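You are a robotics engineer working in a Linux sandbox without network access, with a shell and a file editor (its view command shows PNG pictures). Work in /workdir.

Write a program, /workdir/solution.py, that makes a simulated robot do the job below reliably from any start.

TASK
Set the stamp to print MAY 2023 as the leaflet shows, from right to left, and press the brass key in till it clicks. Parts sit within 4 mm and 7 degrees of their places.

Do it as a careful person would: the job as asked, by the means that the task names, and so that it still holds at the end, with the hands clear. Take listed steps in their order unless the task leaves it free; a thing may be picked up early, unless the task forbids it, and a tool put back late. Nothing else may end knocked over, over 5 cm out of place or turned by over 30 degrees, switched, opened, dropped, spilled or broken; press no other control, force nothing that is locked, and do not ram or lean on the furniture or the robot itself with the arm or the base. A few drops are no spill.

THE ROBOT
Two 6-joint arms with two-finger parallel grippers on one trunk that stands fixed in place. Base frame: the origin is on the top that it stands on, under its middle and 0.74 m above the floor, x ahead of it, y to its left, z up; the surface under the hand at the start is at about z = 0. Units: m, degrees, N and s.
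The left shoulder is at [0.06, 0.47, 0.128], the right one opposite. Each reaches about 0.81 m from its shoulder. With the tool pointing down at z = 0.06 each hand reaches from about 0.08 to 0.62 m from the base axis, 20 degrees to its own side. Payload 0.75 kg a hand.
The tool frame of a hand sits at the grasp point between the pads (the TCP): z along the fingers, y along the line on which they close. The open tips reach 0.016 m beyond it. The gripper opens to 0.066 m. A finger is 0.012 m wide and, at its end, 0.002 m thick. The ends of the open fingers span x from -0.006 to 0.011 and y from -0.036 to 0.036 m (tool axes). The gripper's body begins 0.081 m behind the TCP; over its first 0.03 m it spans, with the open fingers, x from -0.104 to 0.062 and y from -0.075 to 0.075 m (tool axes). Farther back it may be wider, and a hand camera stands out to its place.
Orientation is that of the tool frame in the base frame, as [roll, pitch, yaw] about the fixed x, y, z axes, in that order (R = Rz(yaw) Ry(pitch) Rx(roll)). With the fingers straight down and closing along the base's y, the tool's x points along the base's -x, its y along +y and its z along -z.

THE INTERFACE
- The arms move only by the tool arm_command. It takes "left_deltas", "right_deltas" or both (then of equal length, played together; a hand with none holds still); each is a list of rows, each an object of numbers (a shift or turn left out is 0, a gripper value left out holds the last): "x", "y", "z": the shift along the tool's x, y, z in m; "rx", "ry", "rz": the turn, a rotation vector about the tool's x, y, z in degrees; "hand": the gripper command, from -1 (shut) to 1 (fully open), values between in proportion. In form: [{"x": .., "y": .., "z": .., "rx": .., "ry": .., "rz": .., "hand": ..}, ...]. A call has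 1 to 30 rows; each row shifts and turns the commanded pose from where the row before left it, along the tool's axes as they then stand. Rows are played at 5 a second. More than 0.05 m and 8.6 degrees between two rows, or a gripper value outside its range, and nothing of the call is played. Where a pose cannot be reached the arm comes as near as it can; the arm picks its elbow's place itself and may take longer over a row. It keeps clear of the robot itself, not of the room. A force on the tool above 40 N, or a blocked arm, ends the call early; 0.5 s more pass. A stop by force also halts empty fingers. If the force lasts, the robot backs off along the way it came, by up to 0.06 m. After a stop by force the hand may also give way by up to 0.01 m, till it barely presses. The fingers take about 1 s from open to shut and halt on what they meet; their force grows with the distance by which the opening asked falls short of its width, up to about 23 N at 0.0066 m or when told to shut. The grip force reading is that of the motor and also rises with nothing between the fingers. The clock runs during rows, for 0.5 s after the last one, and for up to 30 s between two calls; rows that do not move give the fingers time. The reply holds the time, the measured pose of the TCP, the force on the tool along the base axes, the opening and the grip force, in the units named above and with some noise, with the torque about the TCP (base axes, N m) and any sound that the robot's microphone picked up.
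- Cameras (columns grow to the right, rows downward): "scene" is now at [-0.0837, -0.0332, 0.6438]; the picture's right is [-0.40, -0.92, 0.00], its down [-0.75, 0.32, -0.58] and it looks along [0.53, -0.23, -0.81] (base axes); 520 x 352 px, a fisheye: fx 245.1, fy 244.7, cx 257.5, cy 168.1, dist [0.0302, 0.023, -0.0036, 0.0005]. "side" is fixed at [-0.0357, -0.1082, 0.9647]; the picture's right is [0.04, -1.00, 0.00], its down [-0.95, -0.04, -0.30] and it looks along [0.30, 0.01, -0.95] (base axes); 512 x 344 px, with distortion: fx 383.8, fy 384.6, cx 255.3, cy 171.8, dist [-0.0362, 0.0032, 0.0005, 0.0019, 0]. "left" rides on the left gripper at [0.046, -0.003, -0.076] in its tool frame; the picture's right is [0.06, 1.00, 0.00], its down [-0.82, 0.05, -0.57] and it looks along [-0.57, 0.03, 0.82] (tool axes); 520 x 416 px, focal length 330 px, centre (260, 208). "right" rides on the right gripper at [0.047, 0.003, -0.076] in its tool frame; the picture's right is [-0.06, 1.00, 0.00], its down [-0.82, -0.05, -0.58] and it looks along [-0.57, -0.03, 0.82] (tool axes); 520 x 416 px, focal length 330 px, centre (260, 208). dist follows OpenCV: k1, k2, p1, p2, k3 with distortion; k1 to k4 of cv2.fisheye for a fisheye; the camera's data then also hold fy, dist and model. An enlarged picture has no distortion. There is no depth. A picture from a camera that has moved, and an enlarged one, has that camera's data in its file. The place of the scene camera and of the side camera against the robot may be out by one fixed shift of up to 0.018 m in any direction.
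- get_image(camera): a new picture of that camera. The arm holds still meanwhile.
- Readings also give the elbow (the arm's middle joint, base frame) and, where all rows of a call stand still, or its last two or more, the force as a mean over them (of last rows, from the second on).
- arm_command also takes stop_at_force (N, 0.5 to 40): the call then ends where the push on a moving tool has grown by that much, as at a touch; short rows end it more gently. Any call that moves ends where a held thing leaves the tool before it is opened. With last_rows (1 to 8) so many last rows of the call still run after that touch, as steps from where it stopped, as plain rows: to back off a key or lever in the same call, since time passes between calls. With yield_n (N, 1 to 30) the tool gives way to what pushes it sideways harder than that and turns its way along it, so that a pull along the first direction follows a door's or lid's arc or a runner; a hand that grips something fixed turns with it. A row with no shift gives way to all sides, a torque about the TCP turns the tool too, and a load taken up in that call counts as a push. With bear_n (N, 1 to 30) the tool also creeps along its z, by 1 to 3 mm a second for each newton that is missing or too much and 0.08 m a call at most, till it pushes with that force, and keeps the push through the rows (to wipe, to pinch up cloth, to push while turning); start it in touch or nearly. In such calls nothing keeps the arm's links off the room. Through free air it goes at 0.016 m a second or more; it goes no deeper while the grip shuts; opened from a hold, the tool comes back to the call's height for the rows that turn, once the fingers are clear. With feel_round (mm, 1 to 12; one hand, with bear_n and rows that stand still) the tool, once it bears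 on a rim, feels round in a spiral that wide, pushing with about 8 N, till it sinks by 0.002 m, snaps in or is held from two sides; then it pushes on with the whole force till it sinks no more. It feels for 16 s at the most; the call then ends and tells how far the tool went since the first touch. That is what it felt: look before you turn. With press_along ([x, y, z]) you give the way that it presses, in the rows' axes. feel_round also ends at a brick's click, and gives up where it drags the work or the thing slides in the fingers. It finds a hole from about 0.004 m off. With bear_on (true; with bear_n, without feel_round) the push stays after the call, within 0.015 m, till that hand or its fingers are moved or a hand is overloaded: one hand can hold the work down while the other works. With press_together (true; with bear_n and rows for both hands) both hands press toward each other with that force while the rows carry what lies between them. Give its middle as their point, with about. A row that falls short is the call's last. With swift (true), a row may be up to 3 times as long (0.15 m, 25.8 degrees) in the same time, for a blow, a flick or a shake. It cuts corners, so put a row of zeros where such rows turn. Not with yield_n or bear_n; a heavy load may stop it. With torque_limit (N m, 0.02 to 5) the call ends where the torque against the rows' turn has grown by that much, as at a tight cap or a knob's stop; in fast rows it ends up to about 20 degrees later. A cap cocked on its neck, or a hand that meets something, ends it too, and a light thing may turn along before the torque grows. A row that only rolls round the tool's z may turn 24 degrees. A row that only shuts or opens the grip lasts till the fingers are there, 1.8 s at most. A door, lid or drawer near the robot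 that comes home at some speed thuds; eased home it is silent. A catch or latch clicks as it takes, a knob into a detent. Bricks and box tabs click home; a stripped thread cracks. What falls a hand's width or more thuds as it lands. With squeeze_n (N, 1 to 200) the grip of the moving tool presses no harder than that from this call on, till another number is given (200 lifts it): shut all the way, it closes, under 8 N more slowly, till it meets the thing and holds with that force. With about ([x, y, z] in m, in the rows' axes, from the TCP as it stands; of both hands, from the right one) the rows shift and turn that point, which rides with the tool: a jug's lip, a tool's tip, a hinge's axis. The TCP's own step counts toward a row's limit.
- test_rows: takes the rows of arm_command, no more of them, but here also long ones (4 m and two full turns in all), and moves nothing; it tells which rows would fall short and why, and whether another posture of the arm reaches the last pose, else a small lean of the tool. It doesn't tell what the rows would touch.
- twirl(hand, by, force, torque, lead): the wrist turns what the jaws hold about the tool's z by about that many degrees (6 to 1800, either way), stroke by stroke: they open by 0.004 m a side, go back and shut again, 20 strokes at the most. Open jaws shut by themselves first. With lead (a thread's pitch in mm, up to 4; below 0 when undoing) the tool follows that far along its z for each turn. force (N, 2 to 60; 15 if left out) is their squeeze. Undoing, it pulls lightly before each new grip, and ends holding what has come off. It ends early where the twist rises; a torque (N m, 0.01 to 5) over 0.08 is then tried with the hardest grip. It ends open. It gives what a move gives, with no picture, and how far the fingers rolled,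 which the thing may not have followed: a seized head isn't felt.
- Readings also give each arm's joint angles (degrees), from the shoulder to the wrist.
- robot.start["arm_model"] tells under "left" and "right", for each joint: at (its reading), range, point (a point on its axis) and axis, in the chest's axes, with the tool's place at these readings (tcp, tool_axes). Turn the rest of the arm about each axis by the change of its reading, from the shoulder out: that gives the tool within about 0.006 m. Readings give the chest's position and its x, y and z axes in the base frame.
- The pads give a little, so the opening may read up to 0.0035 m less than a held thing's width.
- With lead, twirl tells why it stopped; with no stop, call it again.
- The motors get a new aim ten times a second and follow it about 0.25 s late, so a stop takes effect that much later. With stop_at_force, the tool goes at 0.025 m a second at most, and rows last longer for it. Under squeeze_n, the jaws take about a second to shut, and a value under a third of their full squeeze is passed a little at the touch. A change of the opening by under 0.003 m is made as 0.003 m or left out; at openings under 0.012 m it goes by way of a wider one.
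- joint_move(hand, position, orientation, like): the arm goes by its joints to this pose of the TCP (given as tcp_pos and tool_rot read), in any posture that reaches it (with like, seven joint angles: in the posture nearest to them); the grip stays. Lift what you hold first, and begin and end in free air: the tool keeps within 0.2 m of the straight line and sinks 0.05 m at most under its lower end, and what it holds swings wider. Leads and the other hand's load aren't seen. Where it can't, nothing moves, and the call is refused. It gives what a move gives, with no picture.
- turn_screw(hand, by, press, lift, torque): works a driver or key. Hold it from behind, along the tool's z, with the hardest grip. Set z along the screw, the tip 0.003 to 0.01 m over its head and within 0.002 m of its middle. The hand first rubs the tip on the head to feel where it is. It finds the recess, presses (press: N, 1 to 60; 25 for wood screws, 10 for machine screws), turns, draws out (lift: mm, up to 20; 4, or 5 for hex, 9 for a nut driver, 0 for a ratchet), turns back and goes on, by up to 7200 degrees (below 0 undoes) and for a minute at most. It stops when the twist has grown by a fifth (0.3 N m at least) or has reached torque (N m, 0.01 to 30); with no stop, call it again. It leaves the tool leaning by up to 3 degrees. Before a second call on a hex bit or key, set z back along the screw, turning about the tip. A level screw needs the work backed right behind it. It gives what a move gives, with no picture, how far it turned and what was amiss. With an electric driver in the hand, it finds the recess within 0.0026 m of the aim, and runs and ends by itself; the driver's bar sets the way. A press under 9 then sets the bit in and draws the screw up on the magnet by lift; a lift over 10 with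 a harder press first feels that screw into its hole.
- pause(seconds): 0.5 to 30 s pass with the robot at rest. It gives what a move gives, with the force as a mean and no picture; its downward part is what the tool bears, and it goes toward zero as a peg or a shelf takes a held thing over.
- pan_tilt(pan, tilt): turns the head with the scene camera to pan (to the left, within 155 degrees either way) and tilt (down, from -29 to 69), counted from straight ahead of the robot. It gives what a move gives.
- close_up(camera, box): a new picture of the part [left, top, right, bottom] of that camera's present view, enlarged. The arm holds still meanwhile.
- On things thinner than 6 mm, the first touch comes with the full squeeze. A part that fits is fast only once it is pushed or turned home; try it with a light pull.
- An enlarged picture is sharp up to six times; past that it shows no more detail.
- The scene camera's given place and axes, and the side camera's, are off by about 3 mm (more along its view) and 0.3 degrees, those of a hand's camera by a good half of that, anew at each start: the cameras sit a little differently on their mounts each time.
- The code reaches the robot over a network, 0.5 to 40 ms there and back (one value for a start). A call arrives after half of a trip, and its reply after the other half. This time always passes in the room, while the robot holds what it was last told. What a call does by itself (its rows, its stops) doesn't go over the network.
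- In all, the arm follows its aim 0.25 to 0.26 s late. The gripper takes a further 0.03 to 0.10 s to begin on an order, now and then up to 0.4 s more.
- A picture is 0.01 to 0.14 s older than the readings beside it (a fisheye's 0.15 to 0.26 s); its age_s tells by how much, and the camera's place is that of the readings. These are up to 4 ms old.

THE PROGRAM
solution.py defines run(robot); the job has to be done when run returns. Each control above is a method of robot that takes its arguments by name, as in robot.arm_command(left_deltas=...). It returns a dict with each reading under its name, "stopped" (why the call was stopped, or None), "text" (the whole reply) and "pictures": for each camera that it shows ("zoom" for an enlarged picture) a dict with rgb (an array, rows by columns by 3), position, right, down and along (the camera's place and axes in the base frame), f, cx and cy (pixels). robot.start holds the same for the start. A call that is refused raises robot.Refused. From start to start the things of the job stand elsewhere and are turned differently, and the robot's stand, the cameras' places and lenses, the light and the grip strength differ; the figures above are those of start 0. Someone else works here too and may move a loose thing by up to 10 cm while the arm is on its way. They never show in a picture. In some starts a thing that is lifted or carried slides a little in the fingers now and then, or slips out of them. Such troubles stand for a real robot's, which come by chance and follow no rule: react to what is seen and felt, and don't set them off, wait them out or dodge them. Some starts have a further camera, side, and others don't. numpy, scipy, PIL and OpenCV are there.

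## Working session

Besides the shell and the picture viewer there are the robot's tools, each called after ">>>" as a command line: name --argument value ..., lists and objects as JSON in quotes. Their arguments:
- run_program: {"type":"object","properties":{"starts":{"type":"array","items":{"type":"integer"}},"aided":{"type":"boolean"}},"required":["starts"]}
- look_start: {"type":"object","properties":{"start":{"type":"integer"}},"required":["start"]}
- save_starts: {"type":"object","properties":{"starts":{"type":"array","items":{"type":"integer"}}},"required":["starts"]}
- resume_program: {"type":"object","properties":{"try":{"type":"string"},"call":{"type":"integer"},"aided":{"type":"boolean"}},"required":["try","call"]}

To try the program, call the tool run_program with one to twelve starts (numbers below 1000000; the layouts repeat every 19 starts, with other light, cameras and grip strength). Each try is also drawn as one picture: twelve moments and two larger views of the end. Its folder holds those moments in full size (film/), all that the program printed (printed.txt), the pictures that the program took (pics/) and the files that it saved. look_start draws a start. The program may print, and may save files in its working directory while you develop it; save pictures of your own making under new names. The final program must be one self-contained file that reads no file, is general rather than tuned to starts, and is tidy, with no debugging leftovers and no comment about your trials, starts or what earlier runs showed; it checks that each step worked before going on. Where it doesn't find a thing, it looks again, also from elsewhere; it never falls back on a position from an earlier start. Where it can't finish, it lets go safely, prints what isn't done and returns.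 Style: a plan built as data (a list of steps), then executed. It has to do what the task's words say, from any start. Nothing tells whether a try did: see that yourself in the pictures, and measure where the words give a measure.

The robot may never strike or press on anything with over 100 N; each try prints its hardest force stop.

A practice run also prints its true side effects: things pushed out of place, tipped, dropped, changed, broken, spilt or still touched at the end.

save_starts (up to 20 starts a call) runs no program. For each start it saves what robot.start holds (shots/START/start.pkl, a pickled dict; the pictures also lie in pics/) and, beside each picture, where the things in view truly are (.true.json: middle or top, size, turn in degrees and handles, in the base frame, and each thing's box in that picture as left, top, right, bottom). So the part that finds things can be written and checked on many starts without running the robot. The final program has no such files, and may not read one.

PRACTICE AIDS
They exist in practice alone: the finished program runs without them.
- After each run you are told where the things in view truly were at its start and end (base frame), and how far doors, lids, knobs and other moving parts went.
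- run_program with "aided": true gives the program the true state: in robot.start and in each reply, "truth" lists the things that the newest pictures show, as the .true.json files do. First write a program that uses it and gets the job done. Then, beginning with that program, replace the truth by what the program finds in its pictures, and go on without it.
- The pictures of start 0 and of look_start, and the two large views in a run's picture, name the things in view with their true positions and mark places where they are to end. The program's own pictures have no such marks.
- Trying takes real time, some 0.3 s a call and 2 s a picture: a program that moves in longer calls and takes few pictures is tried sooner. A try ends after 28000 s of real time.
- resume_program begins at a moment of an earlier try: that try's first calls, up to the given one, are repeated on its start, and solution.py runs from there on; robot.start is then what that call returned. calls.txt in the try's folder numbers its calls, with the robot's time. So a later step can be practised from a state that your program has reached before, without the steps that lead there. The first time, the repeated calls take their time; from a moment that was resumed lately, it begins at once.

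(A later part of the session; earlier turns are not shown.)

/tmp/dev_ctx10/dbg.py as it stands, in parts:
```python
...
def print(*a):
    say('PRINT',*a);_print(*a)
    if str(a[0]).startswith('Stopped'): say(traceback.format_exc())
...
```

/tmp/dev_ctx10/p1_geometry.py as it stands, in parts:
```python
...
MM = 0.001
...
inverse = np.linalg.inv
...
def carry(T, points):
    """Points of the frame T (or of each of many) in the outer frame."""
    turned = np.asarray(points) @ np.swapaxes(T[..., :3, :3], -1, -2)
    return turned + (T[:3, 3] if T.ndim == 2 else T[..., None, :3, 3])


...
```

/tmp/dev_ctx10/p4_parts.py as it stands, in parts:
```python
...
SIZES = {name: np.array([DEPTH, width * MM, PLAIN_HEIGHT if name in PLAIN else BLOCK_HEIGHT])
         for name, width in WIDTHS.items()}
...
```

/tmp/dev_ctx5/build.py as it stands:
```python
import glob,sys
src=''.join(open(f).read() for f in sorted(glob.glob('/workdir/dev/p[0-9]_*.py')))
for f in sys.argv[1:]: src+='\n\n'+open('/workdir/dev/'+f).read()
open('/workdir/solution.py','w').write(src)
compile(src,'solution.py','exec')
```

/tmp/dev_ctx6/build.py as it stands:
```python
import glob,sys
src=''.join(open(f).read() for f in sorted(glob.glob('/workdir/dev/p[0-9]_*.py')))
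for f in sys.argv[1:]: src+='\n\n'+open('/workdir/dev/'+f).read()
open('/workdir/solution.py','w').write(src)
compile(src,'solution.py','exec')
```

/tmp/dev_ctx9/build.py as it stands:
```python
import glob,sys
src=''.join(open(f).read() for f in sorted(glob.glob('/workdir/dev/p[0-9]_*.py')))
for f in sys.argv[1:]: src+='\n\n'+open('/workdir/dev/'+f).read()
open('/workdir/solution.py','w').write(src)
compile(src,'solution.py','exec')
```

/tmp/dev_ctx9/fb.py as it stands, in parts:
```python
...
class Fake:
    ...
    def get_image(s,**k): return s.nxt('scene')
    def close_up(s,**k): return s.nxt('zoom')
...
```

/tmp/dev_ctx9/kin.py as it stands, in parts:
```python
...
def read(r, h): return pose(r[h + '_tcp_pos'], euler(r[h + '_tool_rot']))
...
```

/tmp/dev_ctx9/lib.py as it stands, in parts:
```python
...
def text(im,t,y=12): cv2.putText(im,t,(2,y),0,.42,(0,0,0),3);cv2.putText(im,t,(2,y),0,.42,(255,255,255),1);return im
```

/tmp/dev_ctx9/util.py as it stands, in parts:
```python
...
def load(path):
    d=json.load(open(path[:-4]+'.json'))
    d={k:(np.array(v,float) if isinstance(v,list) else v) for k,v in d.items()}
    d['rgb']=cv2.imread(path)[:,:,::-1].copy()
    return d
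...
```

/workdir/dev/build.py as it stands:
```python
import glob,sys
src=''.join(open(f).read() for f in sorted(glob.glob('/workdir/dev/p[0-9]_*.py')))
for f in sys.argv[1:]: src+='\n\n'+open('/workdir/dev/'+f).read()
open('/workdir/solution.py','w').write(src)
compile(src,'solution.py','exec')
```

```bash
cd /workdir/runs; for d in 039_start112 040_start122 043_start1023 044_start141; do echo == $d; grep -B5 -A4 'STOPPED.*left the tool' $d/dbg.txt | grep -v PRINT | cut -c1-190; done; cd ../dev; cat > d3.py <<'E'
from lib import *
import re,glob
rows=[]
for d in sorted(glob.glob('/workdir/runs/03[3-9]_*')+glob.glob('/workdir/runs/04*')):
    if not os.path.exists(d+'/log.pkl'): continue
    L=pickle.load(open(d+'/log.pkl','rb'));txt=open(d+'/dbg.txt').read()
    slips=[int(m) for m in re.findall(r'#(\d+)\] STOPPED.*left the tool',txt)]
    shuts=[int(m) for m in re.findall(r'#(\d+)\]   shut',txt)]
    for s,nx in zip(shuts,shuts[1:]+[10**6]):
        E=[e for e in L if s<e['n']<nx and e['held']]
        if not E or E[0]['held'][0]!='key': continue
        e=E[0];name=e['held'][0];g=inverse(e['held'][1]);size=SIZES[name]
        backs,widths=np.meshgrid(np.arange(1,26,2)*MM,np.arange(-8,11,1.5)*MM)
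        on=(widths>-5.15*MM-0.15*backs)&(widths<5.15*MM+0.235*backs);pad=np.stack([widths,0*backs,-backs],-1)[on]
        t=(np.abs(carry(g,pad))<size/2).all(-1);mid=carry(g,pad[t].mean(0)) if t.any() else np.zeros(3)
        rows.append((os.path.basename(d),s,int(3*t.sum()),round(np.linalg.norm(mid)/MM,1),round(e['opening']/MM,1),any(s<x<nx for x in slips)))
for r in rows:
    if r[-1]: print('SLIP',r)
R=np.array([r[2:4] for r in rows]);print(len(R),np.percentile(R[:,0],[0,10,25,50,90]),np.percentile(R[:,1],[10,50,90]))
E
python3 d3.py
```

```text
== 039_start112
[972s #793]   held key 0.32>0.34 slid [0.  0.  0.  0.1] at [ 89.1 102.7 107.2] lean -50 ERR [1.1 0.7 0.2] tilt 179 yaw -45.0
[980s #798]   held key 0.34>0.34 slid [ 0.   0.   0.1 -0.3] at [ 99.1 209.2  51.6] lean 40 ERR [0.1 0.2 0.6] tilt 90 yaw 135.0
[988s #804]   lower 6 [ 0.2  0.6  0.3 -0.3  0.  -0.1] F [ 2.6 -0.9  4.6]
[996s #811] inspect left key -> key 0.71 up [ 1.  0. -0.] [ 99.1 210.6  24. ] moved [-0.9  0.6 -0. ] {} ERR [ 0.1 -0.4 -0. ] tilt 90 yaw 135.0
[1006s #820]   shut left 0.0131 20.8
[1009s #822] STOPPED stopped in row 6 (left hand): the held thing left the tool; the commanded pose is now the measured one
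[1011s #824] RESYNC
[1015s #834] survey 4(30,236|0.91) N(30,-180|1.26) U(-30,235|1.31) J(89,-180|0.86) key~(32,110|0.65)
[1037s #839] inspect left key -> key 0.72 up [-0. -1.  0.] [ 32.4 109.7  21. ] moved [ 0.2 -0.2  0. ] {} ERR [ 0.4 -0.3  0. ] tilt 90 yaw -172.0
== 040_start122
[652s #546]   held key 0.27>0.22 slid [-0.2 -0.2  0.3 -0.2] at [120.9 150.2  49. ] lean 40 ERR [0.9 1.2 0. ] tilt 90 yaw -15.0
[658s #552]   lower 6 [ 0.1 -0.3  0.2 -0.4 -0.   0.2] F [2.5 1.2 8.2]
[672s #560] inspect right key -> key 0.59 up [ 1. -0. -0.] [121.2 149.5  24. ] moved [ 1.2 -0.5 -0. ] {} ERR [ 0.2  1.5 -0. ] tilt 90 yaw -15.0
[691s #575]   settle 9 [ 0.   0.1 -0.9 -0.3  0.2 -0.1]
[692s #576]   shut right 0.0129 33.0
[695s #578] STOPPED stopped in row 7 (right hand): the held thing left the tool; the commanded pose is now the measured one
[697s #580] RESYNC
[702s #590] survey 4(30,236|0.89) N(30,-180|1.26) U(-30,235|1.22) J(90,-180|0.86) key~(37,126|0.76)
[730s #595] inspect left key -> key 0.82 up [-0. -1.  0.] [ 36.8 126.1  21. ] moved [-0.1 -0.1 -0. ] {} ERR [-0.2  1.1 -0. ] tilt 90 yaw -83.0
--
[749s #608]   held key 0.25>0.29 slid [-0.1 -0.   0.2 -0.4] at [ 35.9 126.2 109.3] lean 35 ERR [ 0.9  1.2 -0.7] tilt 90 yaw 146.0
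[759s #614]   held key 0.29>0.46 slid [ 0.1  0.1  0.1 -1. ] at [91.4 99.  50.9] lean -55 ERR [ 0.4  1.  -0.1] tilt 1 yaw 45.0
[766s #620]   lower 6 [-0.8  0.2  0.6  0.1  0.2  0.1] F [-3.5  3.6  2.6]
[776s #627] inspect left key -> key 0.71 up [-0.  0. -1.] [ 89.1 100.9  24.5] moved [-0.9  0.9 -0. ] {} ERR [ 0.1  1.9 -0.5] tilt 0 yaw 45.0
[792s #636]   shut left 0.0189 33.2
[795s #638] STOPPED stopped in row 7 (left hand): the held thing left the tool; the commanded pose is now the measured one
[797s #640] RESYNC
[801s #650] survey 4(30,236|0.87) N(30,-180|1.24) U(-30,235|1.25) J(89,-180|0.86) key~(46,50|0.67)
[825s #655] inspect left key -> key 0.8 up [ 0. -1.  0.] [46.6 50.1 21. ] moved [0.3 0.3 0. ] {} ERR [0.6 1.1 0. ] tilt 90 yaw 143.0
== 043_start1023
[785s #636]   held key 0.39>0.45 slid [-0.2 -0.1  0.3 -0.6] at [  92.6 -238.9  109.7] lean 40 ERR [-0.4 -0.9 -0.3] tilt 90 yaw 22.0
[793s #641]   held key 0.45>0.44 slid [ 0.  -0.   0.  -0.4] at [89.6 99.6 50.2] lean -49 ERR [ 0.6 -0.4  0.2] tilt 179 yaw -75.0
[800s #647]   lower 6 [ 1.  -0.1  0.7  0.  -0.1 -0.4] F [-1.4 -1.4  3.2]
[814s #655] inspect left key -> key 0.6 up [ 0. -0. -1.] [ 91.6 100.1  24.5] moved [ 1.6  0.1 -0. ] {} ERR [ 0.6  0.1 -0.5] tilt 180 yaw -75.0
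[825s #664]   shut left 0.0189 32.9
[827s #666] STOPPED stopped in row 6 (left hand): the held thing left the tool; the commanded pose is now the measured one
[830s #668] RESYNC
[834s #678] survey 4(30,235|0.91) U(-30,235|1.23) N(30,-180|1.21) J(90,-181|0.90) key~(76,152|0.78)
[854s #683] inspect right key -> key 0.86 up [ 0. -1. -0.] [ 75.9 152.7  21. ] moved [0.  0.3 0. ] {} ERR [-0.1 -0.3  0. ] tilt 90 yaw 38.0
== 044_start141
[720s #591]   lower 8 [-0.1  1.3  1.6  0.6  0.   0. ] F [4.8 3.3 7.7]
[735s #599] inspect left key -> key 0.7 up [-0. -0.  1.] [ 88.4 103.2  24.5] moved [-1.6  3.2  0. ] {} ERR [ 0.4  0.2 -0.5] tilt 0 yaw -136.0
[753s #611]   settle 7 [ 0.7 -0.3 -0.2 -0.3 -0.1  0.1]
[754s #612]   shut left 0.019 25.3
[756s #615]   held key 0.43>0.45 slid [-0.  -0.1 -0.  -0.8] at [ 87.2 105.  101.5] lean -5 ERR [ 0.2  1.  -0.5] tilt 1 yaw -135.0
[760s #617] STOPPED stopped in row 15 (left hand): the held thing left the tool; the commanded pose is now the measured one
[762s #619] RESYNC
[767s #625] channel key None
[772s #634] survey 4(30,236|0.98) U(-31,235|1.31) N(30,-181|1.23) J(89,-180|0.81) key~(68,193|0.88)
SLIP ('039_start112', 820, 177, np.float64(4.6), 13.1, True)
SLIP ('040_start122', 576, 174, np.float64(4.9), 12.9, True)
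SLIP ('040_start122', 636, 81, np.float64(7.0), 18.9, True)
SLIP ('043_start1023', 664, 66, np.float64(7.4), 18.9, True)
SLIP ('044_start141', 612, 48, np.float64(8.4), 19.0, True)
220 [ 33.   59.7  63.   93.  183. ] [3.8  6.05 8.  ]
```

```bash
cd /workdir/dev; python3 build.py; cd ..; cp solution.py final_v3.py; diff final_v2.py solution.py; python3 - <<'E'
import ast,re
s=open('/workdir/solution.py').read();t=ast.parse(s)
print(len(s.split('\n')),'lines; longest',max(map(len,s.split('\n'))))
print('open/pickle/truth:',re.findall(r'\bopen\(|pickle|truth|imwrite|imread|np\.load|np\.save',s))
names={n.name for n in ast.walk(t) if isinstance(n,(ast.FunctionDef,ast.ClassDef))}|{x.id for n in t.body if isinstance(n,ast.Assign) for g in n.targets for x in ast.walk(g) if isinstance(x,ast.Name)}
print('unused:',[n for n in names if len(re.findall(r'\b'+re.escape(n)+r'\b',s))<2 and not n.startswith('__')])
E
sed -n 1,20p solution.py
```

```text
1467c1467,1468
<         self.misses = []        # places where nothing could be fetched
---
>         self.misses = []        # places where the part that is sought could not be fetched
>         self.looks = []         # the close looks since a part was last picked up: place and direction
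1601,1603c1602
<         """Reads a part afresh from close by, with the hand near a pose or, failing that, from another side."""
<         joints, tried = arm.joints_for(near), np.zeros(3)
< 
---
>         """Reads a part afresh from close by, with the hand near a pose or else from a side that has not been tried."""
1606,1607c1605,1608
<             return (0.3 * np.linalg.norm(arm.joints_for(tips) - joints, axis=1)
<                     + 5 * np.maximum(0.55 - np.abs(lines @ part.T[:3, 2]), 0) + 15 * np.maximum(lines @ tried - 0.8, 0))
---
>             tried = [line for place, line in self.looks if np.linalg.norm(place - part.place) < 10 * MM]
>             return (0.3 * np.linalg.norm(arm.joints_for(tips) - arm.joints_for(near), axis=1)
>                     + 5 * np.maximum(0.55 - np.abs(lines @ part.T[:3, 2]), 0)
>                     + 15 * sum(np.maximum(lines @ line - 0.8, 0) for line in tried))
1609a1611
>             self.looks.append((part.place, unit(part.place - view.eye)))
1615d1616
<             tried = unit(part.place - view.eye)
1634c1635
<         slot.reversible = part.reversible
---
>         slot.reversible, slot.odds = part.reversible, part.odds
1646a1648,1649
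>         else:
>             self.misses.append(part.place)
1677c1680
<             arm.give += 0.5 * (width - felt)
---
>             arm.give += 0.5 * (width - felt) * part.upright
1689c1692
<         self.may_insert = part.upright
---
>         self.may_insert, self.looks = part.upright, []
1732c1735
<         part.handled, part.reversible = True, self.plan.slot.reversible
---
>         part.handled, part.reversible, part.odds = True, self.plan.slot.reversible, self.plan.slot.odds
1825c1828
<         upset = False
---
>         upset, self.misses = False, []
1941 lines; longest 125
open/pickle/truth: []
unused: []
"""Sets the month stamp to MAY 2023, from right to left, and locks it with the brass key.

The head's camera finds the slate and the loose parts. The hands' cameras place the arms against the edges of the
slate and the holder, and read each part from close by. A part that lies on its side, or that cannot go into the
channel in one grip, is set down on the slate and gripped anew. PLAN, at the end, lists the steps.
"""
import contextlib
import copy
import heapq
import itertools
from collections import namedtuple

import cv2
import numpy as np
from numpy.lib.stride_tricks import sliding_window_view
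from scipy.spatial.transform import Rotation


# ---------------------------------------------------------------- geometry
```

>>> run_program --starts '[1042,1040,1030,1031,1032,1026]'

```text
start 1042: the program ran to its end; ended at 1531 s after 1182 calls; force stops 0; side effects: none; picture: runs/046_start1042/film.png
truly, at the start (base frame, m): letter m block middle [0.2, -0.153, 0.027], turned -54.0 degrees; letter a block middle [0.306, 0.018, 0.027], turned 89.0 degrees; letter y block middle [0.13, 0.011, 0.027], turned -125.0 degrees; blank spacer middle [0.362, -0.035, 0.005], turned 143.0 degrees; figure two block middle [0.084, -0.308, 0.007], turned 97.0 degrees; figure zero block middle [0.245, 0.054, 0.027], turned -61.0 degrees; figure two block middle [0.304, -0.084, 0.027], turned 141.0 degrees; figure three block middle [0.371, -0.215, 0.006], turned 79.0 degrees; locking key middle [0.294, -0.263, 0.021], turned -20.0 degrees; letter j block middle [0.29, -0.205, 0.027], turned -89.0 degrees; letter n block middle [0.23, -0.205, 0.027], turned -91.0 degrees; cloth middle [0.336, 0.725, 0.019], its own corners [[0.416, 0.715, 0.001], [0.372, 0.634, 0.003], [0.228, 0.659, 0.022], [0.361, 0.782, 0.003]], 23% lying open; figure four block middle [0.23, 0.21, 0.027], turned -92.0 degrees; letter u block middle [0.17, 0.21, 0.027], turned -88.0 degrees; stamp leaflet middle [0.481, -0.027, 0.133], turned -90.0 degrees; ink pad block middle [0.16, 0.722, 0.013], turned -90.0 degrees
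truly, at the end (base frame, m): letter m block middle [0.199, -0.081, 0.047], turned -90.0 degrees; letter a block middle [0.2, -0.062, 0.047], turned -90.0 degrees; letter y block middle [0.2, -0.045, 0.047], turned -90.0 degrees; blank spacer middle [0.199, -0.032, 0.045], turned 90.0 degrees; figure two block middle [0.2, 0.007, 0.047], turned -90.0 degrees; figure zero block middle [0.2, -0.007, 0.047], turned 90.0 degrees; figure two block middle [0.199, -0.021, 0.047], turned -90.0 degrees; figure three block middle [0.2, 0.02, 0.047], turned -90.0 degrees; locking key middle [0.2, 0.035, 0.045], turned -90.0 degrees; figure four block middle [0.23, 0.21, 0.027], turned -92.0 degrees; letter j block middle [0.29, -0.205, 0.027], turned -89.0 degrees; letter n block middle [0.23, -0.205, 0.027], turned -91.0 degrees; letter u block middle [0.17, 0.21, 0.027], turned -88.0 degrees; cloth middle [0.336, 0.725, 0.019], its own corners [[0.416, 0.715, 0.001], [0.372, 0.634, 0.003], [0.228, 0.659, 0.022], [0.361, 0.782, 0.003]], 23% lying open; red ink pad lid middle [0.075, 0.647, 0.008], turned -73.0 degrees; ink pad block middle [0.16, 0.722, 0.013], turned -90.0 degrees
the 2 is not where it was; looking again
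the right arm was stopped: stopped in row 6 (right hand): the held thing left the tool; the commanded pose is now the measured one; looking again
The key does not click; turning it over
the left arm was stopped: stopped in row 6 (left hand): the held thing left the tool; the commanded pose is now the measured one; looking again
The key does not click; turning it over
The stamp is set to MAY 2023 and locked.

start 1040: the program ran to its end; ended at 1048 s after 801 calls; force stops 0; side effects: none; picture: runs/046_start1040/film.png
truly, at the start (base frame, m): letter m block middle [0.301, -0.086, 0.027], turned 62.0 degrees; letter a block middle [0.375, -0.2, 0.01], turned 113.0 degrees; letter y block middle [0.088, -0.039, 0.008], turned 119.0 degrees; blank spacer middle [0.272, 0.027, 0.025], turned 97.0 degrees; figure two block middle [0.278, -0.362, 0.007], turned 110.0 degrees; figure zero block middle [0.361, -0.153, 0.007], turned 146.0 degrees; figure two block middle [0.104, 0.107, 0.007], turned -84.0 degrees; figure three block middle [0.378, 0.082, 0.01], turned 96.0 degrees; locking key middle [0.193, -0.387, 0.007], turned -17.0 degrees; cloth middle [0.336, 0.675, 0.019], its own corners [[0.415, 0.665, 0.001], [0.371, 0.584, 0.003], [0.228, 0.609, 0.022], [0.36, 0.732, 0.003]], 23% lying open; ink pad block middle [0.16, 0.672, 0.013], turned -90.0 degrees; letter j block middle [0.29, -0.255, 0.027], turned -89.0 degrees; letter n block middle [0.23, -0.255, 0.027], turned -91.0 degrees; figure four block middle [0.23, 0.16, 0.027], turned -92.0 degrees; red ink pad lid middle [0.075, 0.597, 0.008], turned -73.0 degrees; letter u block middle [0.17, 0.16, 0.027], turned -87.0 degrees
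truly, at the end (base frame, m): letter m block middle [0.2, -0.132, 0.047], turned -90.0 degrees; letter a block middle [0.2, -0.112, 0.047], turned -90.0 degrees; letter y block middle [0.2, -0.095, 0.047], turned -90.0 degrees; blank spacer middle [0.2, -0.082, 0.045], turned -90.0 degrees; figure two block middle [0.2, -0.071, 0.047], turned -90.0 degrees; figure zero block middle [0.2, -0.057, 0.047], turned 90.0 degrees; figure two block middle [0.202, -0.027, 0.046], turned 180.0 degrees; figure three block middle [0.378, 0.082, 0.01], turned 96.0 degrees; locking key middle [0.193, -0.387, 0.007], turned -17.0 degrees; letter j block middle [0.29, -0.255, 0.027], turned -89.0 degrees; letter n block middle [0.23, -0.255, 0.027], turned -91.0 degrees; cloth middle [0.336, 0.675, 0.019], its own corners [[0.415, 0.665, 0.001], [0.371, 0.584, 0.003], [0.228, 0.609, 0.022], [0.36, 0.732, 0.003]], 23% lying open; red ink pad lid middle [0.075, 0.597, 0.008], turned -73.0 degrees; figure four block middle [0.23, 0.16, 0.027], turned -92.0 degrees; ink pad block middle [0.16, 0.672, 0.013], turned -90.0 degrees; letter u block middle [0.17, 0.16, 0.027], turned -87.0 degrees
the M is not where it was; looking again
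The 2 does not stand in its place; setting it again
the right arm was stopped: stopped in row 4 (right hand): the held thing left the tool; the commanded pose is now the measured one; looking again
Stopped: no 2 is to be seen within reach. Not done: set the 2, set the 3, set the key, press the key in, take the hands away.

start 1030: the program ran to its end; ended at 804 s after 658 calls; force stops 0; side effects: none; picture: runs/046_start1030/film.png
truly, at the start (base frame, m): letter m block middle [0.096, -0.048, 0.027], turned 137.0 degrees; letter a block middle [0.282, -0.141, 0.027], turned 53.0 degrees; letter y block middle [0.225, -0.264, 0.027], turned -57.0 degrees; blank spacer middle [0.083, -0.095, 0.025], turned -136.0 degrees; figure two block middle [0.254, -0.09, 0.027], turned -176.0 degrees; figure zero block middle [0.251, -0.016, 0.027], turned 24.0 degrees; figure two block middle [0.274, 0.029, 0.027], turned 8.0 degrees; figure three block middle [0.215, 0.016, 0.027], turned -46.0 degrees; locking key middle [0.308, -0.191, 0.011], turned -10.0 degrees; letter j block middle [0.24, -0.205, 0.027], turned -89.0 degrees; letter n block middle [0.18, -0.205, 0.027], turned -91.0 degrees; cloth middle [0.286, 0.725, 0.019], its own corners [[0.366, 0.715, 0.001], [0.322, 0.634, 0.003], [0.178, 0.659, 0.022], [0.311, 0.782, 0.003]], 23% lying open; stamp leaflet middle [0.452, -0.059, 0.133], turned -93.0 degrees; figure four block middle [0.18, 0.21, 0.027], turned -92.0 degrees; letter u block middle [0.12, 0.21, 0.027], turned -88.0 degrees
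truly, at the end (base frame, m): letter m block middle [0.15, -0.081, 0.047], turned -90.0 degrees; letter a block middle [0.15, -0.062, 0.047], turned -90.0 degrees; letter y block middle [0.15, -0.045, 0.047], turned -90.0 degrees; blank spacer middle [0.15, -0.032, 0.045], turned 90.0 degrees; figure two block middle [0.15, -0.021, 0.047], turned -90.0 degrees; figure zero block middle [0.15, -0.007, 0.047], turned 90.0 degrees; figure two block middle [0.151, 0.007, 0.047], turned -90.0 degrees; figure three block middle [0.15, 0.02, 0.047], turned -90.0 degrees; locking key middle [0.15, 0.034, 0.045], turned 90.0 degrees; letter j block middle [0.24, -0.205, 0.027], turned -89.0 degrees; figure four block middle [0.18, 0.21, 0.027], turned -92.0 degrees; letter n block middle [0.18, -0.205, 0.027], turned -91.0 degrees; letter u block middle [0.12, 0.21, 0.027], turned -88.0 degrees; cloth middle [0.286, 0.725, 0.019], its own corners [[0.366, 0.715, 0.001], [0.322, 0.634, 0.003], [0.178, 0.659, 0.022], [0.311, 0.782, 0.003]], 23% lying open; red ink pad lid middle [0.025, 0.647, 0.008], turned -73.0 degrees; ink pad block middle [0.11, 0.722, 0.013], turned -90.0 degrees
The key does not click; turning it over
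the key is not where it was; looking again
The stamp is set to MAY 2023 and locked.

start 1031: the program ran to its end; ended at 886 s after 693 calls; force stops 0; side effects: none; picture: runs/046_start1031/film.png
truly, at the start (base frame, m): letter m block middle [0.189, -0.028, 0.01], turned 77.0 degrees; letter a block middle [0.396, 0.132, 0.027], turned 97.0 degrees; letter y block middle [0.227, -0.228, 0.027], turned 174.0 degrees; blank spacer middle [0.39, -0.088, 0.025], turned 174.0 degrees; figure two block middle [0.432, -0.033, 0.027], turned 154.0 degrees; figure zero block middle [0.432, -0.139, 0.027], turned 174.0 degrees; figure two block middle [0.266, 0.054, 0.027], turned -107.0 degrees; figure three block middle [0.207, -0.285, 0.013], turned -57.0 degrees; locking key middle [0.269, -0.385, 0.007], turned 5.0 degrees; type holder middle [0.3, -0.075, 0.03], turned -90.0 degrees; typesetting slate middle [0.33, -0.075, 0.011], turned -90.0 degrees; letter u block middle [0.27, 0.16, 0.027], turned -88.0 degrees; figure four block middle [0.33, 0.16, 0.027], turned -92.0 degrees; letter n block middle [0.33, -0.255, 0.027], turned -91.0 degrees; letter j block middle [0.39, -0.255, 0.027], turned -89.0 degrees; stamp leaflet middle [0.569, -0.063, 0.133], turned -90.0 degrees
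truly, at the end (base frame, m): letter m block middle [0.3, -0.132, 0.047], turned -90.0 degrees; letter a block middle [0.3, -0.112, 0.047], turned -90.0 degrees; letter y block middle [0.3, -0.095, 0.047], turned -90.0 degrees; blank spacer middle [0.3, -0.083, 0.045], turned 90.0 degrees; figure two block middle [0.3, -0.043, 0.047], turned -91.0 degrees; figure zero block middle [0.3, -0.057, 0.047], turned -90.0 degrees; figure two block middle [0.3, -0.071, 0.047], turned -90.0 degrees; figure three block middle [0.3, -0.03, 0.047], turned -90.0 degrees; locking key middle [0.3, -0.016, 0.045], turned 90.0 degrees; letter n block middle [0.33, -0.255, 0.027], turned -91.0 degrees; red ink pad lid middle [0.175, 0.597, 0.008], turned -73.0 degrees; letter j block middle [0.39, -0.255, 0.027], turned -89.0 degrees; ink pad block middle [0.26, 0.672, 0.013], turned -90.0 degrees; blue ink pad lid middle [0.175, 0.672, 0.008], turned -88.0 degrees; letter u block middle [0.27, 0.16, 0.027], turned -88.0 degrees; figure four block middle [0.33, 0.16, 0.027], turned -92.0 degrees
The key does not click; turning it over
The stamp is set to MAY 2023 and locked.

start 1032: the program ran to its end; ended at 910 s after 729 calls; force stops 0; side effects: none; picture: runs/046_start1032/film.png
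truly, at the start (base frame, m): letter m block middle [0.331, 0.135, 0.027], turned 30.0 degrees; letter a block middle [0.093, 0.089, 0.009], turned -4.0 degrees; letter y block middle [0.137, -0.353, 0.013], turned -100.0 degrees; blank spacer middle [0.268, 0.102, 0.025], turned -157.0 degrees; figure two block middle [0.176, 0.115, 0.027], turned -162.0 degrees; figure zero block middle [0.33, 0.053, 0.027], turned 138.0 degrees; figure two block middle [0.27, 0.207, 0.027], turned -172.0 degrees; figure three block middle [0.307, -0.094, 0.027], turned -147.0 degrees; locking key middle [0.227, -0.331, 0.007], turned 12.0 degrees; stamp leaflet middle [0.502, -0.001, 0.133], turned -89.0 degrees; letter j block middle [0.29, -0.205, 0.027], turned -89.0 degrees; letter n block middle [0.23, -0.205, 0.027], turned -91.0 degrees; figure four block middle [0.23, 0.21, 0.027], turned -92.0 degrees; type holder middle [0.2, -0.025, 0.03], turned -90.0 degrees; typesetting slate middle [0.23, -0.025, 0.011], turned -90.0 degrees; letter u block middle [0.17, 0.21, 0.027], turned -88.0 degrees
truly, at the end (base frame, m): letter m block middle [0.201, -0.081, 0.047], turned -90.0 degrees; letter a block middle [0.2, -0.062, 0.047], turned -90.0 degrees; letter y block middle [0.2, -0.044, 0.047], turned -90.0 degrees; blank spacer middle [0.2, -0.032, 0.045], turned 90.0 degrees; figure two block middle [0.201, -0.02, 0.047], turned -90.0 degrees; figure zero block middle [0.2, -0.006, 0.047], turned 90.0 degrees; figure two block middle [0.2, 0.008, 0.047], turned -90.0 degrees; figure three block middle [0.2, 0.021, 0.047], turned -90.0 degrees; locking key middle [0.2, 0.035, 0.045], turned 90.0 degrees; figure four block middle [0.23, 0.21, 0.027], turned -92.0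 degrees; letter j block middle [0.29, -0.205, 0.027], turned -89.0 degrees; letter n block middle [0.23, -0.205, 0.027], turned -91.0 degrees; letter u block middle [0.17, 0.21, 0.027], turned -88.0 degrees; cloth middle [0.336, 0.725, 0.019], its own corners [[0.416, 0.715, 0.001], [0.372, 0.634, 0.003], [0.228, 0.659, 0.022], [0.361, 0.782, 0.003]], 23% lying open; red ink pad lid middle [0.075, 0.647, 0.008], turned -73.0 degrees; ink pad block middle [0.16, 0.722, 0.013], turned -90.0 degrees
the 2 is not where it was; looking again
The key does not click; turning it over
The stamp is set to MAY 2023 and locked.

start 1026: the program ran to its end; ended at 768 s after 586 calls; force stops 0; side effects: none; picture: runs/046_start1026/film.png
truly, at the start (base frame, m): letter m block middle [0.233, 0.006, 0.027], turned -62.0 degrees; letter a block middle [0.369, 0.053, 0.027], turned 33.0 degrees; letter y block middle [0.253, -0.071, 0.027], turned 169.0 degrees; blank spacer middle [0.456, -0.034, 0.005], turned -33.0 degrees; figure two block middle [0.428, 0.118, 0.027], turned -134.0 degrees; figure zero block middle [0.279, -0.386, 0.013], turned -94.0 degrees; figure two block middle [0.186, 0.097, 0.013], turned 53.0 degrees; figure three block middle [0.391, -0.068, 0.027], turned 161.0 degrees; locking key middle [0.451, -0.209, 0.007], turned -179.0 degrees; figure four block middle [0.33, 0.16, 0.027], turned -92.0 degrees; letter u block middle [0.27, 0.16, 0.027], turned -87.0 degrees; letter n block middle [0.33, -0.255, 0.027], turned -91.0 degrees; type holder middle [0.3, -0.075, 0.03], turned -90.0 degrees; letter j block middle [0.39, -0.255, 0.027], turned -89.0 degrees; typesetting slate middle [0.33, -0.075, 0.011], turned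 -90.0 degrees; stamp leaflet middle [0.605, -0.064, 0.133], turned -89.0 degrees
truly, at the end (base frame, m): letter m block middle [0.301, -0.131, 0.047], turned -90.0 degrees; letter a block middle [0.301, -0.112, 0.047], turned -90.0 degrees; letter y block middle [0.301, -0.095, 0.047], turned -90.0 degrees; blank spacer middle [0.3, -0.082, 0.045], turned 90.0 degrees; figure two block middle [0.301, -0.042, 0.047], turned -89.0 degrees; figure zero block middle [0.301, -0.057, 0.047], turned 90.0 degrees; figure two block middle [0.301, -0.071, 0.047], turned -90.0 degrees; figure three block middle [0.301, -0.029, 0.047], turned -90.0 degrees; locking key middle [0.3, -0.015, 0.045], turned 90.0 degrees; letter n block middle [0.33, -0.255, 0.027], turned -91.0 degrees; red ink pad lid middle [0.175, 0.597, 0.008], turned -73.0 degrees; letter j block middle [0.39, -0.255, 0.027], turned -89.0 degrees; ink pad block middle [0.26, 0.672, 0.013], turned -90.0 degrees; blue ink pad lid middle [0.175, 0.672, 0.008], turned -88.0 degrees; letter u block middle [0.27, 0.16, 0.027], turned -87.0 degrees; figure four block middle [0.33, 0.16, 0.027], turned -92.0 degrees
the Y is not where it was; looking again
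The stamp is set to MAY 2023 and locked.
```

```bash
cd /workdir/runs/046_start1040; ls pics | grep png | tail -150 | sed 's/.png//' | tr '\n' ' '; echo; grep -n "joint_move" calls.txt; 
```

```text
374_right 376_right 380_right 382_right 389_right 396_right 397_zoom 401_left 402_zoom 408_left 412_left 415_left 421_left 436_right 437_zoom 443_right 447_right 449_right 455_right 470_right 471_zoom 477_right 482_right 484_right 488_right 490_right 500_right 506_right 507_zoom 513_right 514_zoom 520_right 524_right 526_right 531_right 545_right 546_zoom 549_right 550_zoom 556_right 561_right 563_right 567_right 581_right 582_zoom 588_right 592_right 594_right 599_right 602_right 609_right 615_right 616_zoom 621_right 622_zoom 628_right 633_right 635_right 640_right 652_right 653_zoom 659_right 665_right 667_right 671_right 673_right 679_right 685_right 686_zoom 690_right 691_zoom 694_right 695_zoom 700_right 705_right 716_right 717_zoom 719_zoom 720_zoom 721_zoom 722_zoom 723_zoom 724_zoom 725_zoom 726_zoom 730_left 731_zoom 734_left 735_zoom 738_zoom 739_zoom 740_zoom 741_zoom 742_zoom 743_zoom 744_zoom 745_zoom 746_zoom 747_zoom 748_zoom 749_zoom 750_zoom 751_zoom 752_zoom 753_zoom 754_zoom 755_zoom 756_zoom 757_zoom 758_zoom 759_zoom 760_zoom 761_zoom 762_zoom 766_left 767_zoom 770_left 771_zoom 774_left 775_zoom 779_right 780_zoom 783_right 784_zoom 788_left 789_zoom 792_left 793_zoom 799_right 800_zoom 804_right 805_zoom 809_left 810_zoom 813_left 814_zoom 818_right 819_zoom 822_right 823_zoom 826_right 827_zoom 831_left 832_zoom 837_right 838_zoom 842_left 843_zoom 848_right 849_zoom 
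1:1 1.2 s joint_move
2:2 2.3 s joint_move
665:665 849.1 s joint_move
```

```bash
cd /workdir/runs/046_start1040/pics; python3 - <<'E'
from PIL import Image, ImageDraw
names="653_zoom 665_right 671_right 673_right 679_right 685_right 686_zoom 691_zoom 695_zoom 700_right 705_right 716_right 717_zoom 731_zoom 735_zoom 767_zoom".split()
W,H=400,340
m=Image.new('RGB',(W*4,H*4))
for i,n in enumerate(names):
    im=Image.open(n+'.png').convert('RGB'); im.thumbnail((W,H))
    ImageDraw.Draw(im).text((3,3),n,fill=(255,255,0))
    m.paste(im,((i%4)*W,(i//4)*H))
m.save('/tmp/m.png')
E
sed -n 625,675p ../calls.txt | tr '\n' ';'
```

```text
625 804.3 s arm_command;626 804.3 s get_image;627 805.7 s arm_command;628 805.8 s get_image;629 807.1 s arm_command;630 807.8 s arm_command;631 809.6 s arm_command;632 810.7 s arm_command;633 811.8 s arm_command;634 811.8 s get_image;635 814.0 s arm_command;636 815.1 s arm_command;637 816.3 s arm_command;638 817.2 s arm_command;639 818.7 s arm_command;640 818.7 s get_image;641 818.8 s close_up;642 819.0 s test_rows;643 820.9 s arm_command;644 822.0 s arm_command;645 822.0 s get_image;646 822.1 s close_up;647 822.3 s test_rows;648 823.5 s arm_command;649 823.5 s get_image;650 823.6 s close_up;651 829.7 s test_rows;652 834.8 s arm_command;653 836.1 s arm_command;654 837.6 s arm_command;655 837.6 s get_image;656 839.1 s arm_command;657 840.3 s arm_command;658 841.2 s arm_command;659 841.2 s get_image;660 843.3 s arm_command;661 844.4 s arm_command;662 845.5 s arm_command;663 847.1 s arm_command;664 848.4 s arm_command;665 849.1 s joint_move;666 850.2 s arm_command;667 850.3 s test_rows;668 855.4 s arm_command;669 856.9 s arm_command;670 856.9 s get_image;671 857.1 s close_up;672 864.3 s arm_command;673 864.3 s close_up;674 864.4 s close_up;675 864.4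 s close_up;
```

View /tmp/m.png

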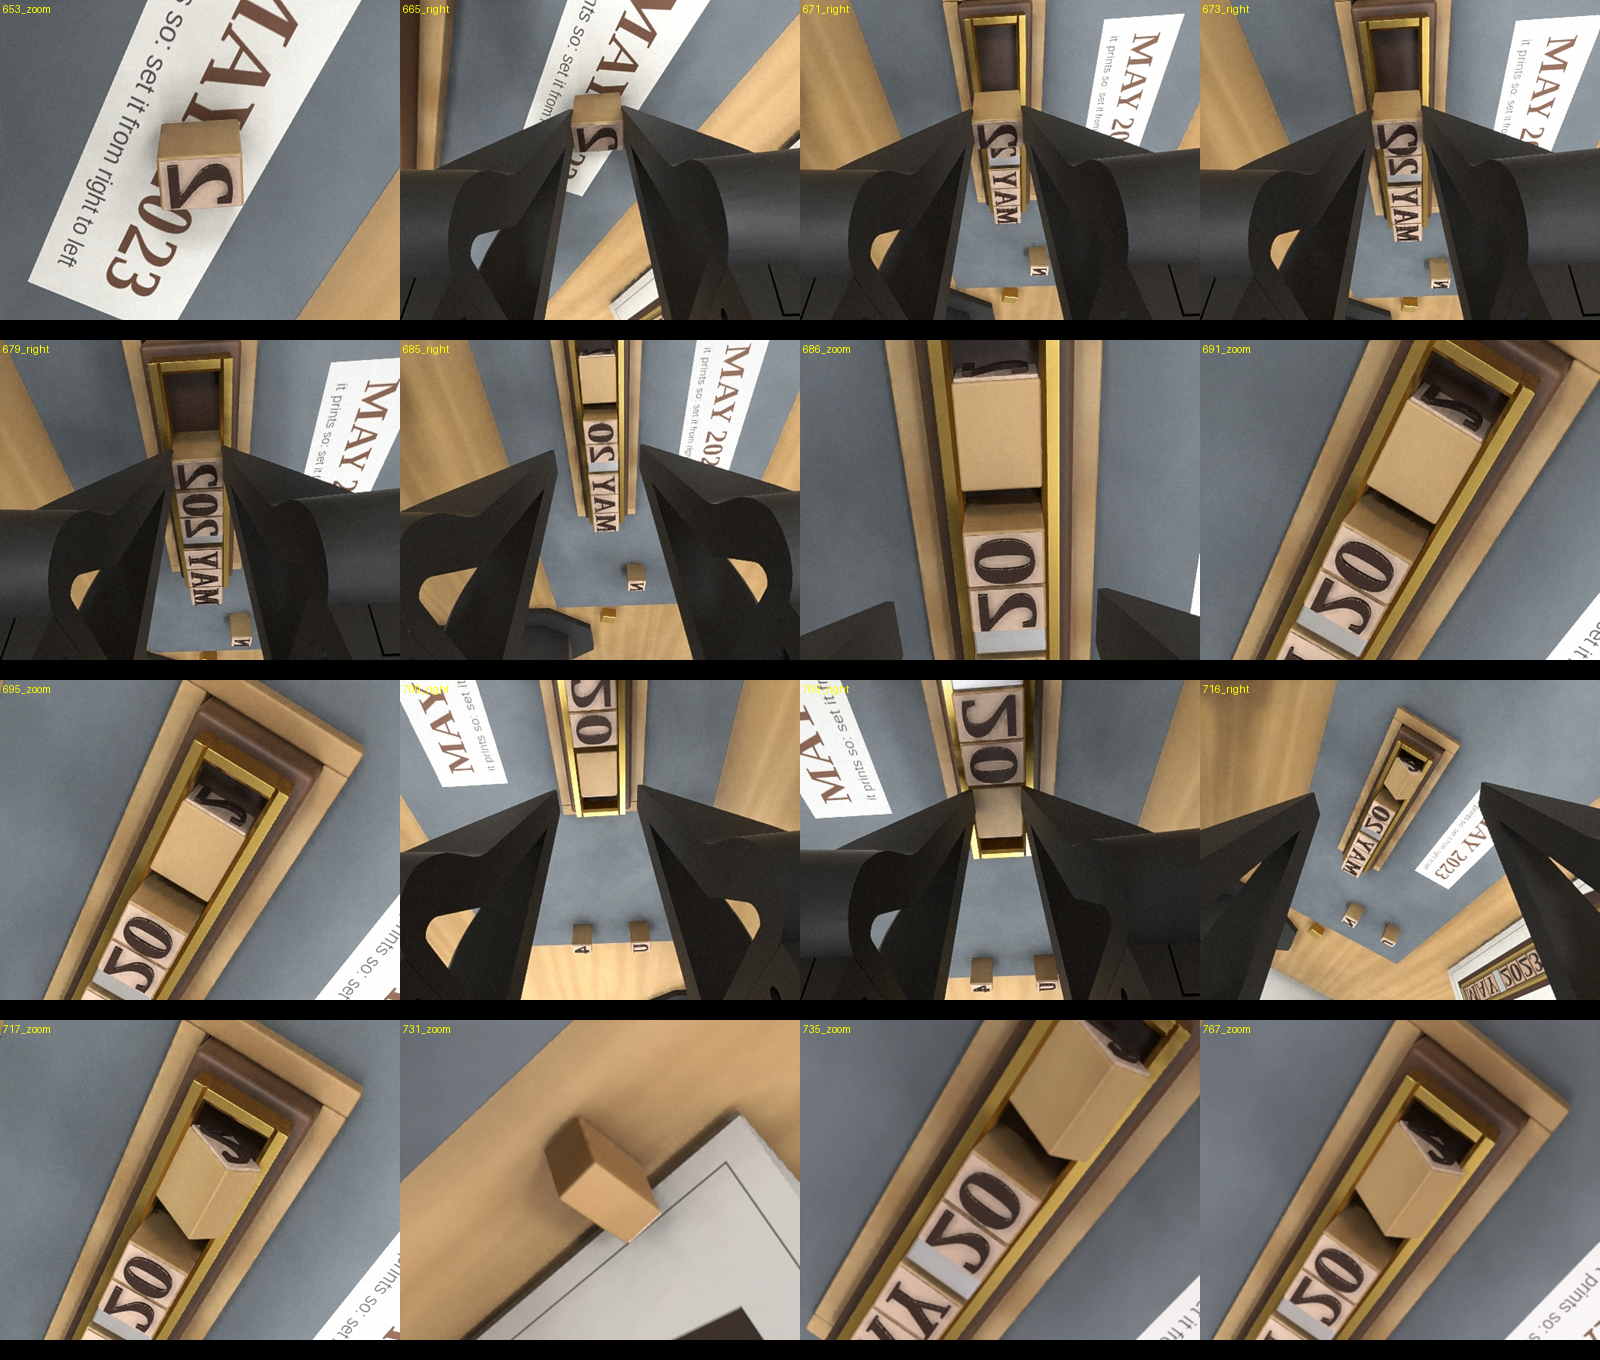

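```bash
cd /workdir; cat > solution.py <<'E'
import numpy as np
def show(tag,r):
    print(tag,'t',r.get('t'),'pos',r['right_tcp_pos'],'rot',r['right_tool_rot'],'F',r['right_contact_force'],'M',r['right_moment'],'open',r['right_opening'],r['right_grasp_force'],r.get('heard'),r.get('stopped'))
def truth(r):
    for t in r.get('truth') or []:
        if any(k in t['name'] for k in('two','zero')): print('   ',t['name'],t['centre'],t.get('yaw'),t.get('tilt'))
def look(robot):
    r=robot.get_image(camera='right');truth(r);robot.close_up(camera='right',box=[180,90,340,250])
def run(robot):
    show('start',robot.start);truth(robot.start);look(robot)
    r=robot.arm_command(right_deltas=[{'hand':2*34/66-1}]);show('open',r);look(robot)
    r=robot.pause(seconds=1);show('pause',r);look(robot)
E
sed -n '/def rise/,/def settle/p' dev/p6_arm.py; sed -n '/commands = self.paced/,/def rise/p' dev/p6_arm.py
```

```text
    def rise(self):
        self.shift(np.r_[0, 0, max(HOVER - self.tip[2, 3], 0) + 10 * MM, 0, 0, 0], 25 * MM)
        if np.abs(self.joints - self.aim - SAG).max() > 2 * DEG:      # the robot has cut a command short
            self.go_by_joints(self.joints - SAG)

    def settle(self, goal, across, above=1 * MM, below=1.5 * MM, tries=10):
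        commands = self.paced(np.add(path, leads[1:]), stride)
        for piece in np.array_split(commands, -(-len(commands) // 30)):
            stopped = self.command(self.rows(piece))
            self.aim, self.lead = piece[-1] - leads[-1], leads[-1]
            if stopped:
                self.back_off()
                raise Setback(f"the {self.side} arm was stopped: {stopped}")

    def shift(self, twist, stride=15 * MM):
        """Moves the aim straight by as much as the tip is to move, but never far beyond joints that are held up."""
        path = self.joints_for(np.array([nudged(self.tip, share * twist) for share in np.linspace(0, 1, 9)]))
        self.follow(path[1:] + np.clip(self.aim + SAG - path[0], -1.5 * DEG, 1.5 * DEG) - SAG, stride)

    def rise(self):
```

>>> resume_program --try "046_start1040" --call 637 --aided true

```text
start 1040: the program ran to its end; ended at 819 s after 8 calls; force stops 0; side effects: none; picture: runs/047_start1040/film.png
truly, at the start (base frame, m): letter m block middle [0.301, -0.086, 0.027], turned 62.0 degrees; letter a block middle [0.375, -0.2, 0.01], turned 113.0 degrees; letter y block middle [0.088, -0.039, 0.008], turned 119.0 degrees; blank spacer middle [0.272, 0.027, 0.025], turned 97.0 degrees; figure two block middle [0.278, -0.362, 0.007], turned 110.0 degrees; figure zero block middle [0.361, -0.153, 0.007], turned 146.0 degrees; figure two block middle [0.104, 0.107, 0.007], turned -84.0 degrees; figure three block middle [0.378, 0.082, 0.01], turned 96.0 degrees; locking key middle [0.193, -0.387, 0.007], turned -17.0 degrees; cloth middle [0.336, 0.675, 0.019], its own corners [[0.415, 0.665, 0.001], [0.371, 0.584, 0.003], [0.228, 0.609, 0.022], [0.36, 0.732, 0.003]], 23% lying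 open; ink pad block middle [0.16, 0.672, 0.013], turned -90.0 degrees; letter j block middle [0.29, -0.255, 0.027], turned -89.0 degrees; letter n block middle [0.23, -0.255, 0.027], turned -91.0 degrees; figure four block middle [0.23, 0.16, 0.027], turned -92.0 degrees; red ink pad lid middle [0.075, 0.597, 0.008], turned -73.0 degrees; letter u block middle [0.17, 0.16, 0.027], turned -87.0 degrees
truly, at the end (base frame, m): letter m block middle [0.2, -0.132, 0.047], turned -90.0 degrees; letter a block middle [0.2, -0.112, 0.047], turned -90.0 degrees; letter y block middle [0.2, -0.095, 0.047], turned -90.0 degrees; blank spacer middle [0.2, -0.082, 0.045], turned -90.0 degrees; figure two block middle [0.2, -0.071, 0.047], turned -90.0 degrees; figure zero block middle [0.2, -0.056, 0.047], turned 90.0 degrees; figure two block middle [0.2, -0.028, 0.041], turned 98.0 degrees; figure three block middle [0.378, 0.082, 0.01], turned 96.0 degrees; locking key middle [0.193, -0.387, 0.007], turned -17.0 degrees; type holder middle [0.2, -0.075, 0.03], turned -90.0 degrees; typesetting slate middle [0.23, -0.075, 0.011], turned -90.0 degrees; figure four block middle [0.23, 0.16, 0.027], turned -92.0 degrees; letter n block middle [0.23, -0.255, 0.027], turned -91.0 degrees; letter u block middle [0.17, 0.16, 0.027], turned -87.0 degrees; letter j block middle [0.29, -0.255, 0.027], turned -89.0 degrees; stamp leaflet middle [0.498, -0.089, 0.133], turned -87.0 degrees
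start t 816.3 pos [0.1981, -0.0387, 0.0683] rot [177.7, 3.2, 91.1] F [4.1, 14.7, -0.2] M [-0.13, 0.01, -0.04] open 0.0189 32.8 None None
    figure two block [0.2, -0.073, 0.048] -90.0 2
    figure zero block [0.2, -0.059, 0.048] 90.0 2
    figure two block [0.2, -0.045, 0.048] -90.0 2
    figure two block [0.2, -0.073, 0.048] -90.0 2
    figure zero block [0.2, -0.059, 0.048] 90.0 2
    figure two block [0.2, -0.045, 0.048] -90.0 2
open t 817.2 pos [0.1987, -0.0411, 0.0677] rot [177.5, 3.4, 91.1] F [2.9, 11.7, -0.5] M [-0.18, 0.12, -0.03] open 0.0339 0.1 None None
    figure two block [0.2, -0.071, 0.047] -90.0 0
    figure zero block [0.2, -0.056, 0.047] 90.0 0
    figure two block [0.2, -0.028, 0.041] 98.0 90
pause t 818.8 pos [0.1986, -0.0414, 0.0678] rot [177.5, 3.4, 91.1] F [2.2, 10.2, -1.1] M [-0.2, 0.11, -0.04] open 0.0339 0.1 None None
    figure two block [0.2, -0.071, 0.047] -90.0 0
    figure zero block [0.2, -0.056, 0.047] 90.0 0
    figure two block [0.2, -0.028, 0.041] 98.0 90
```

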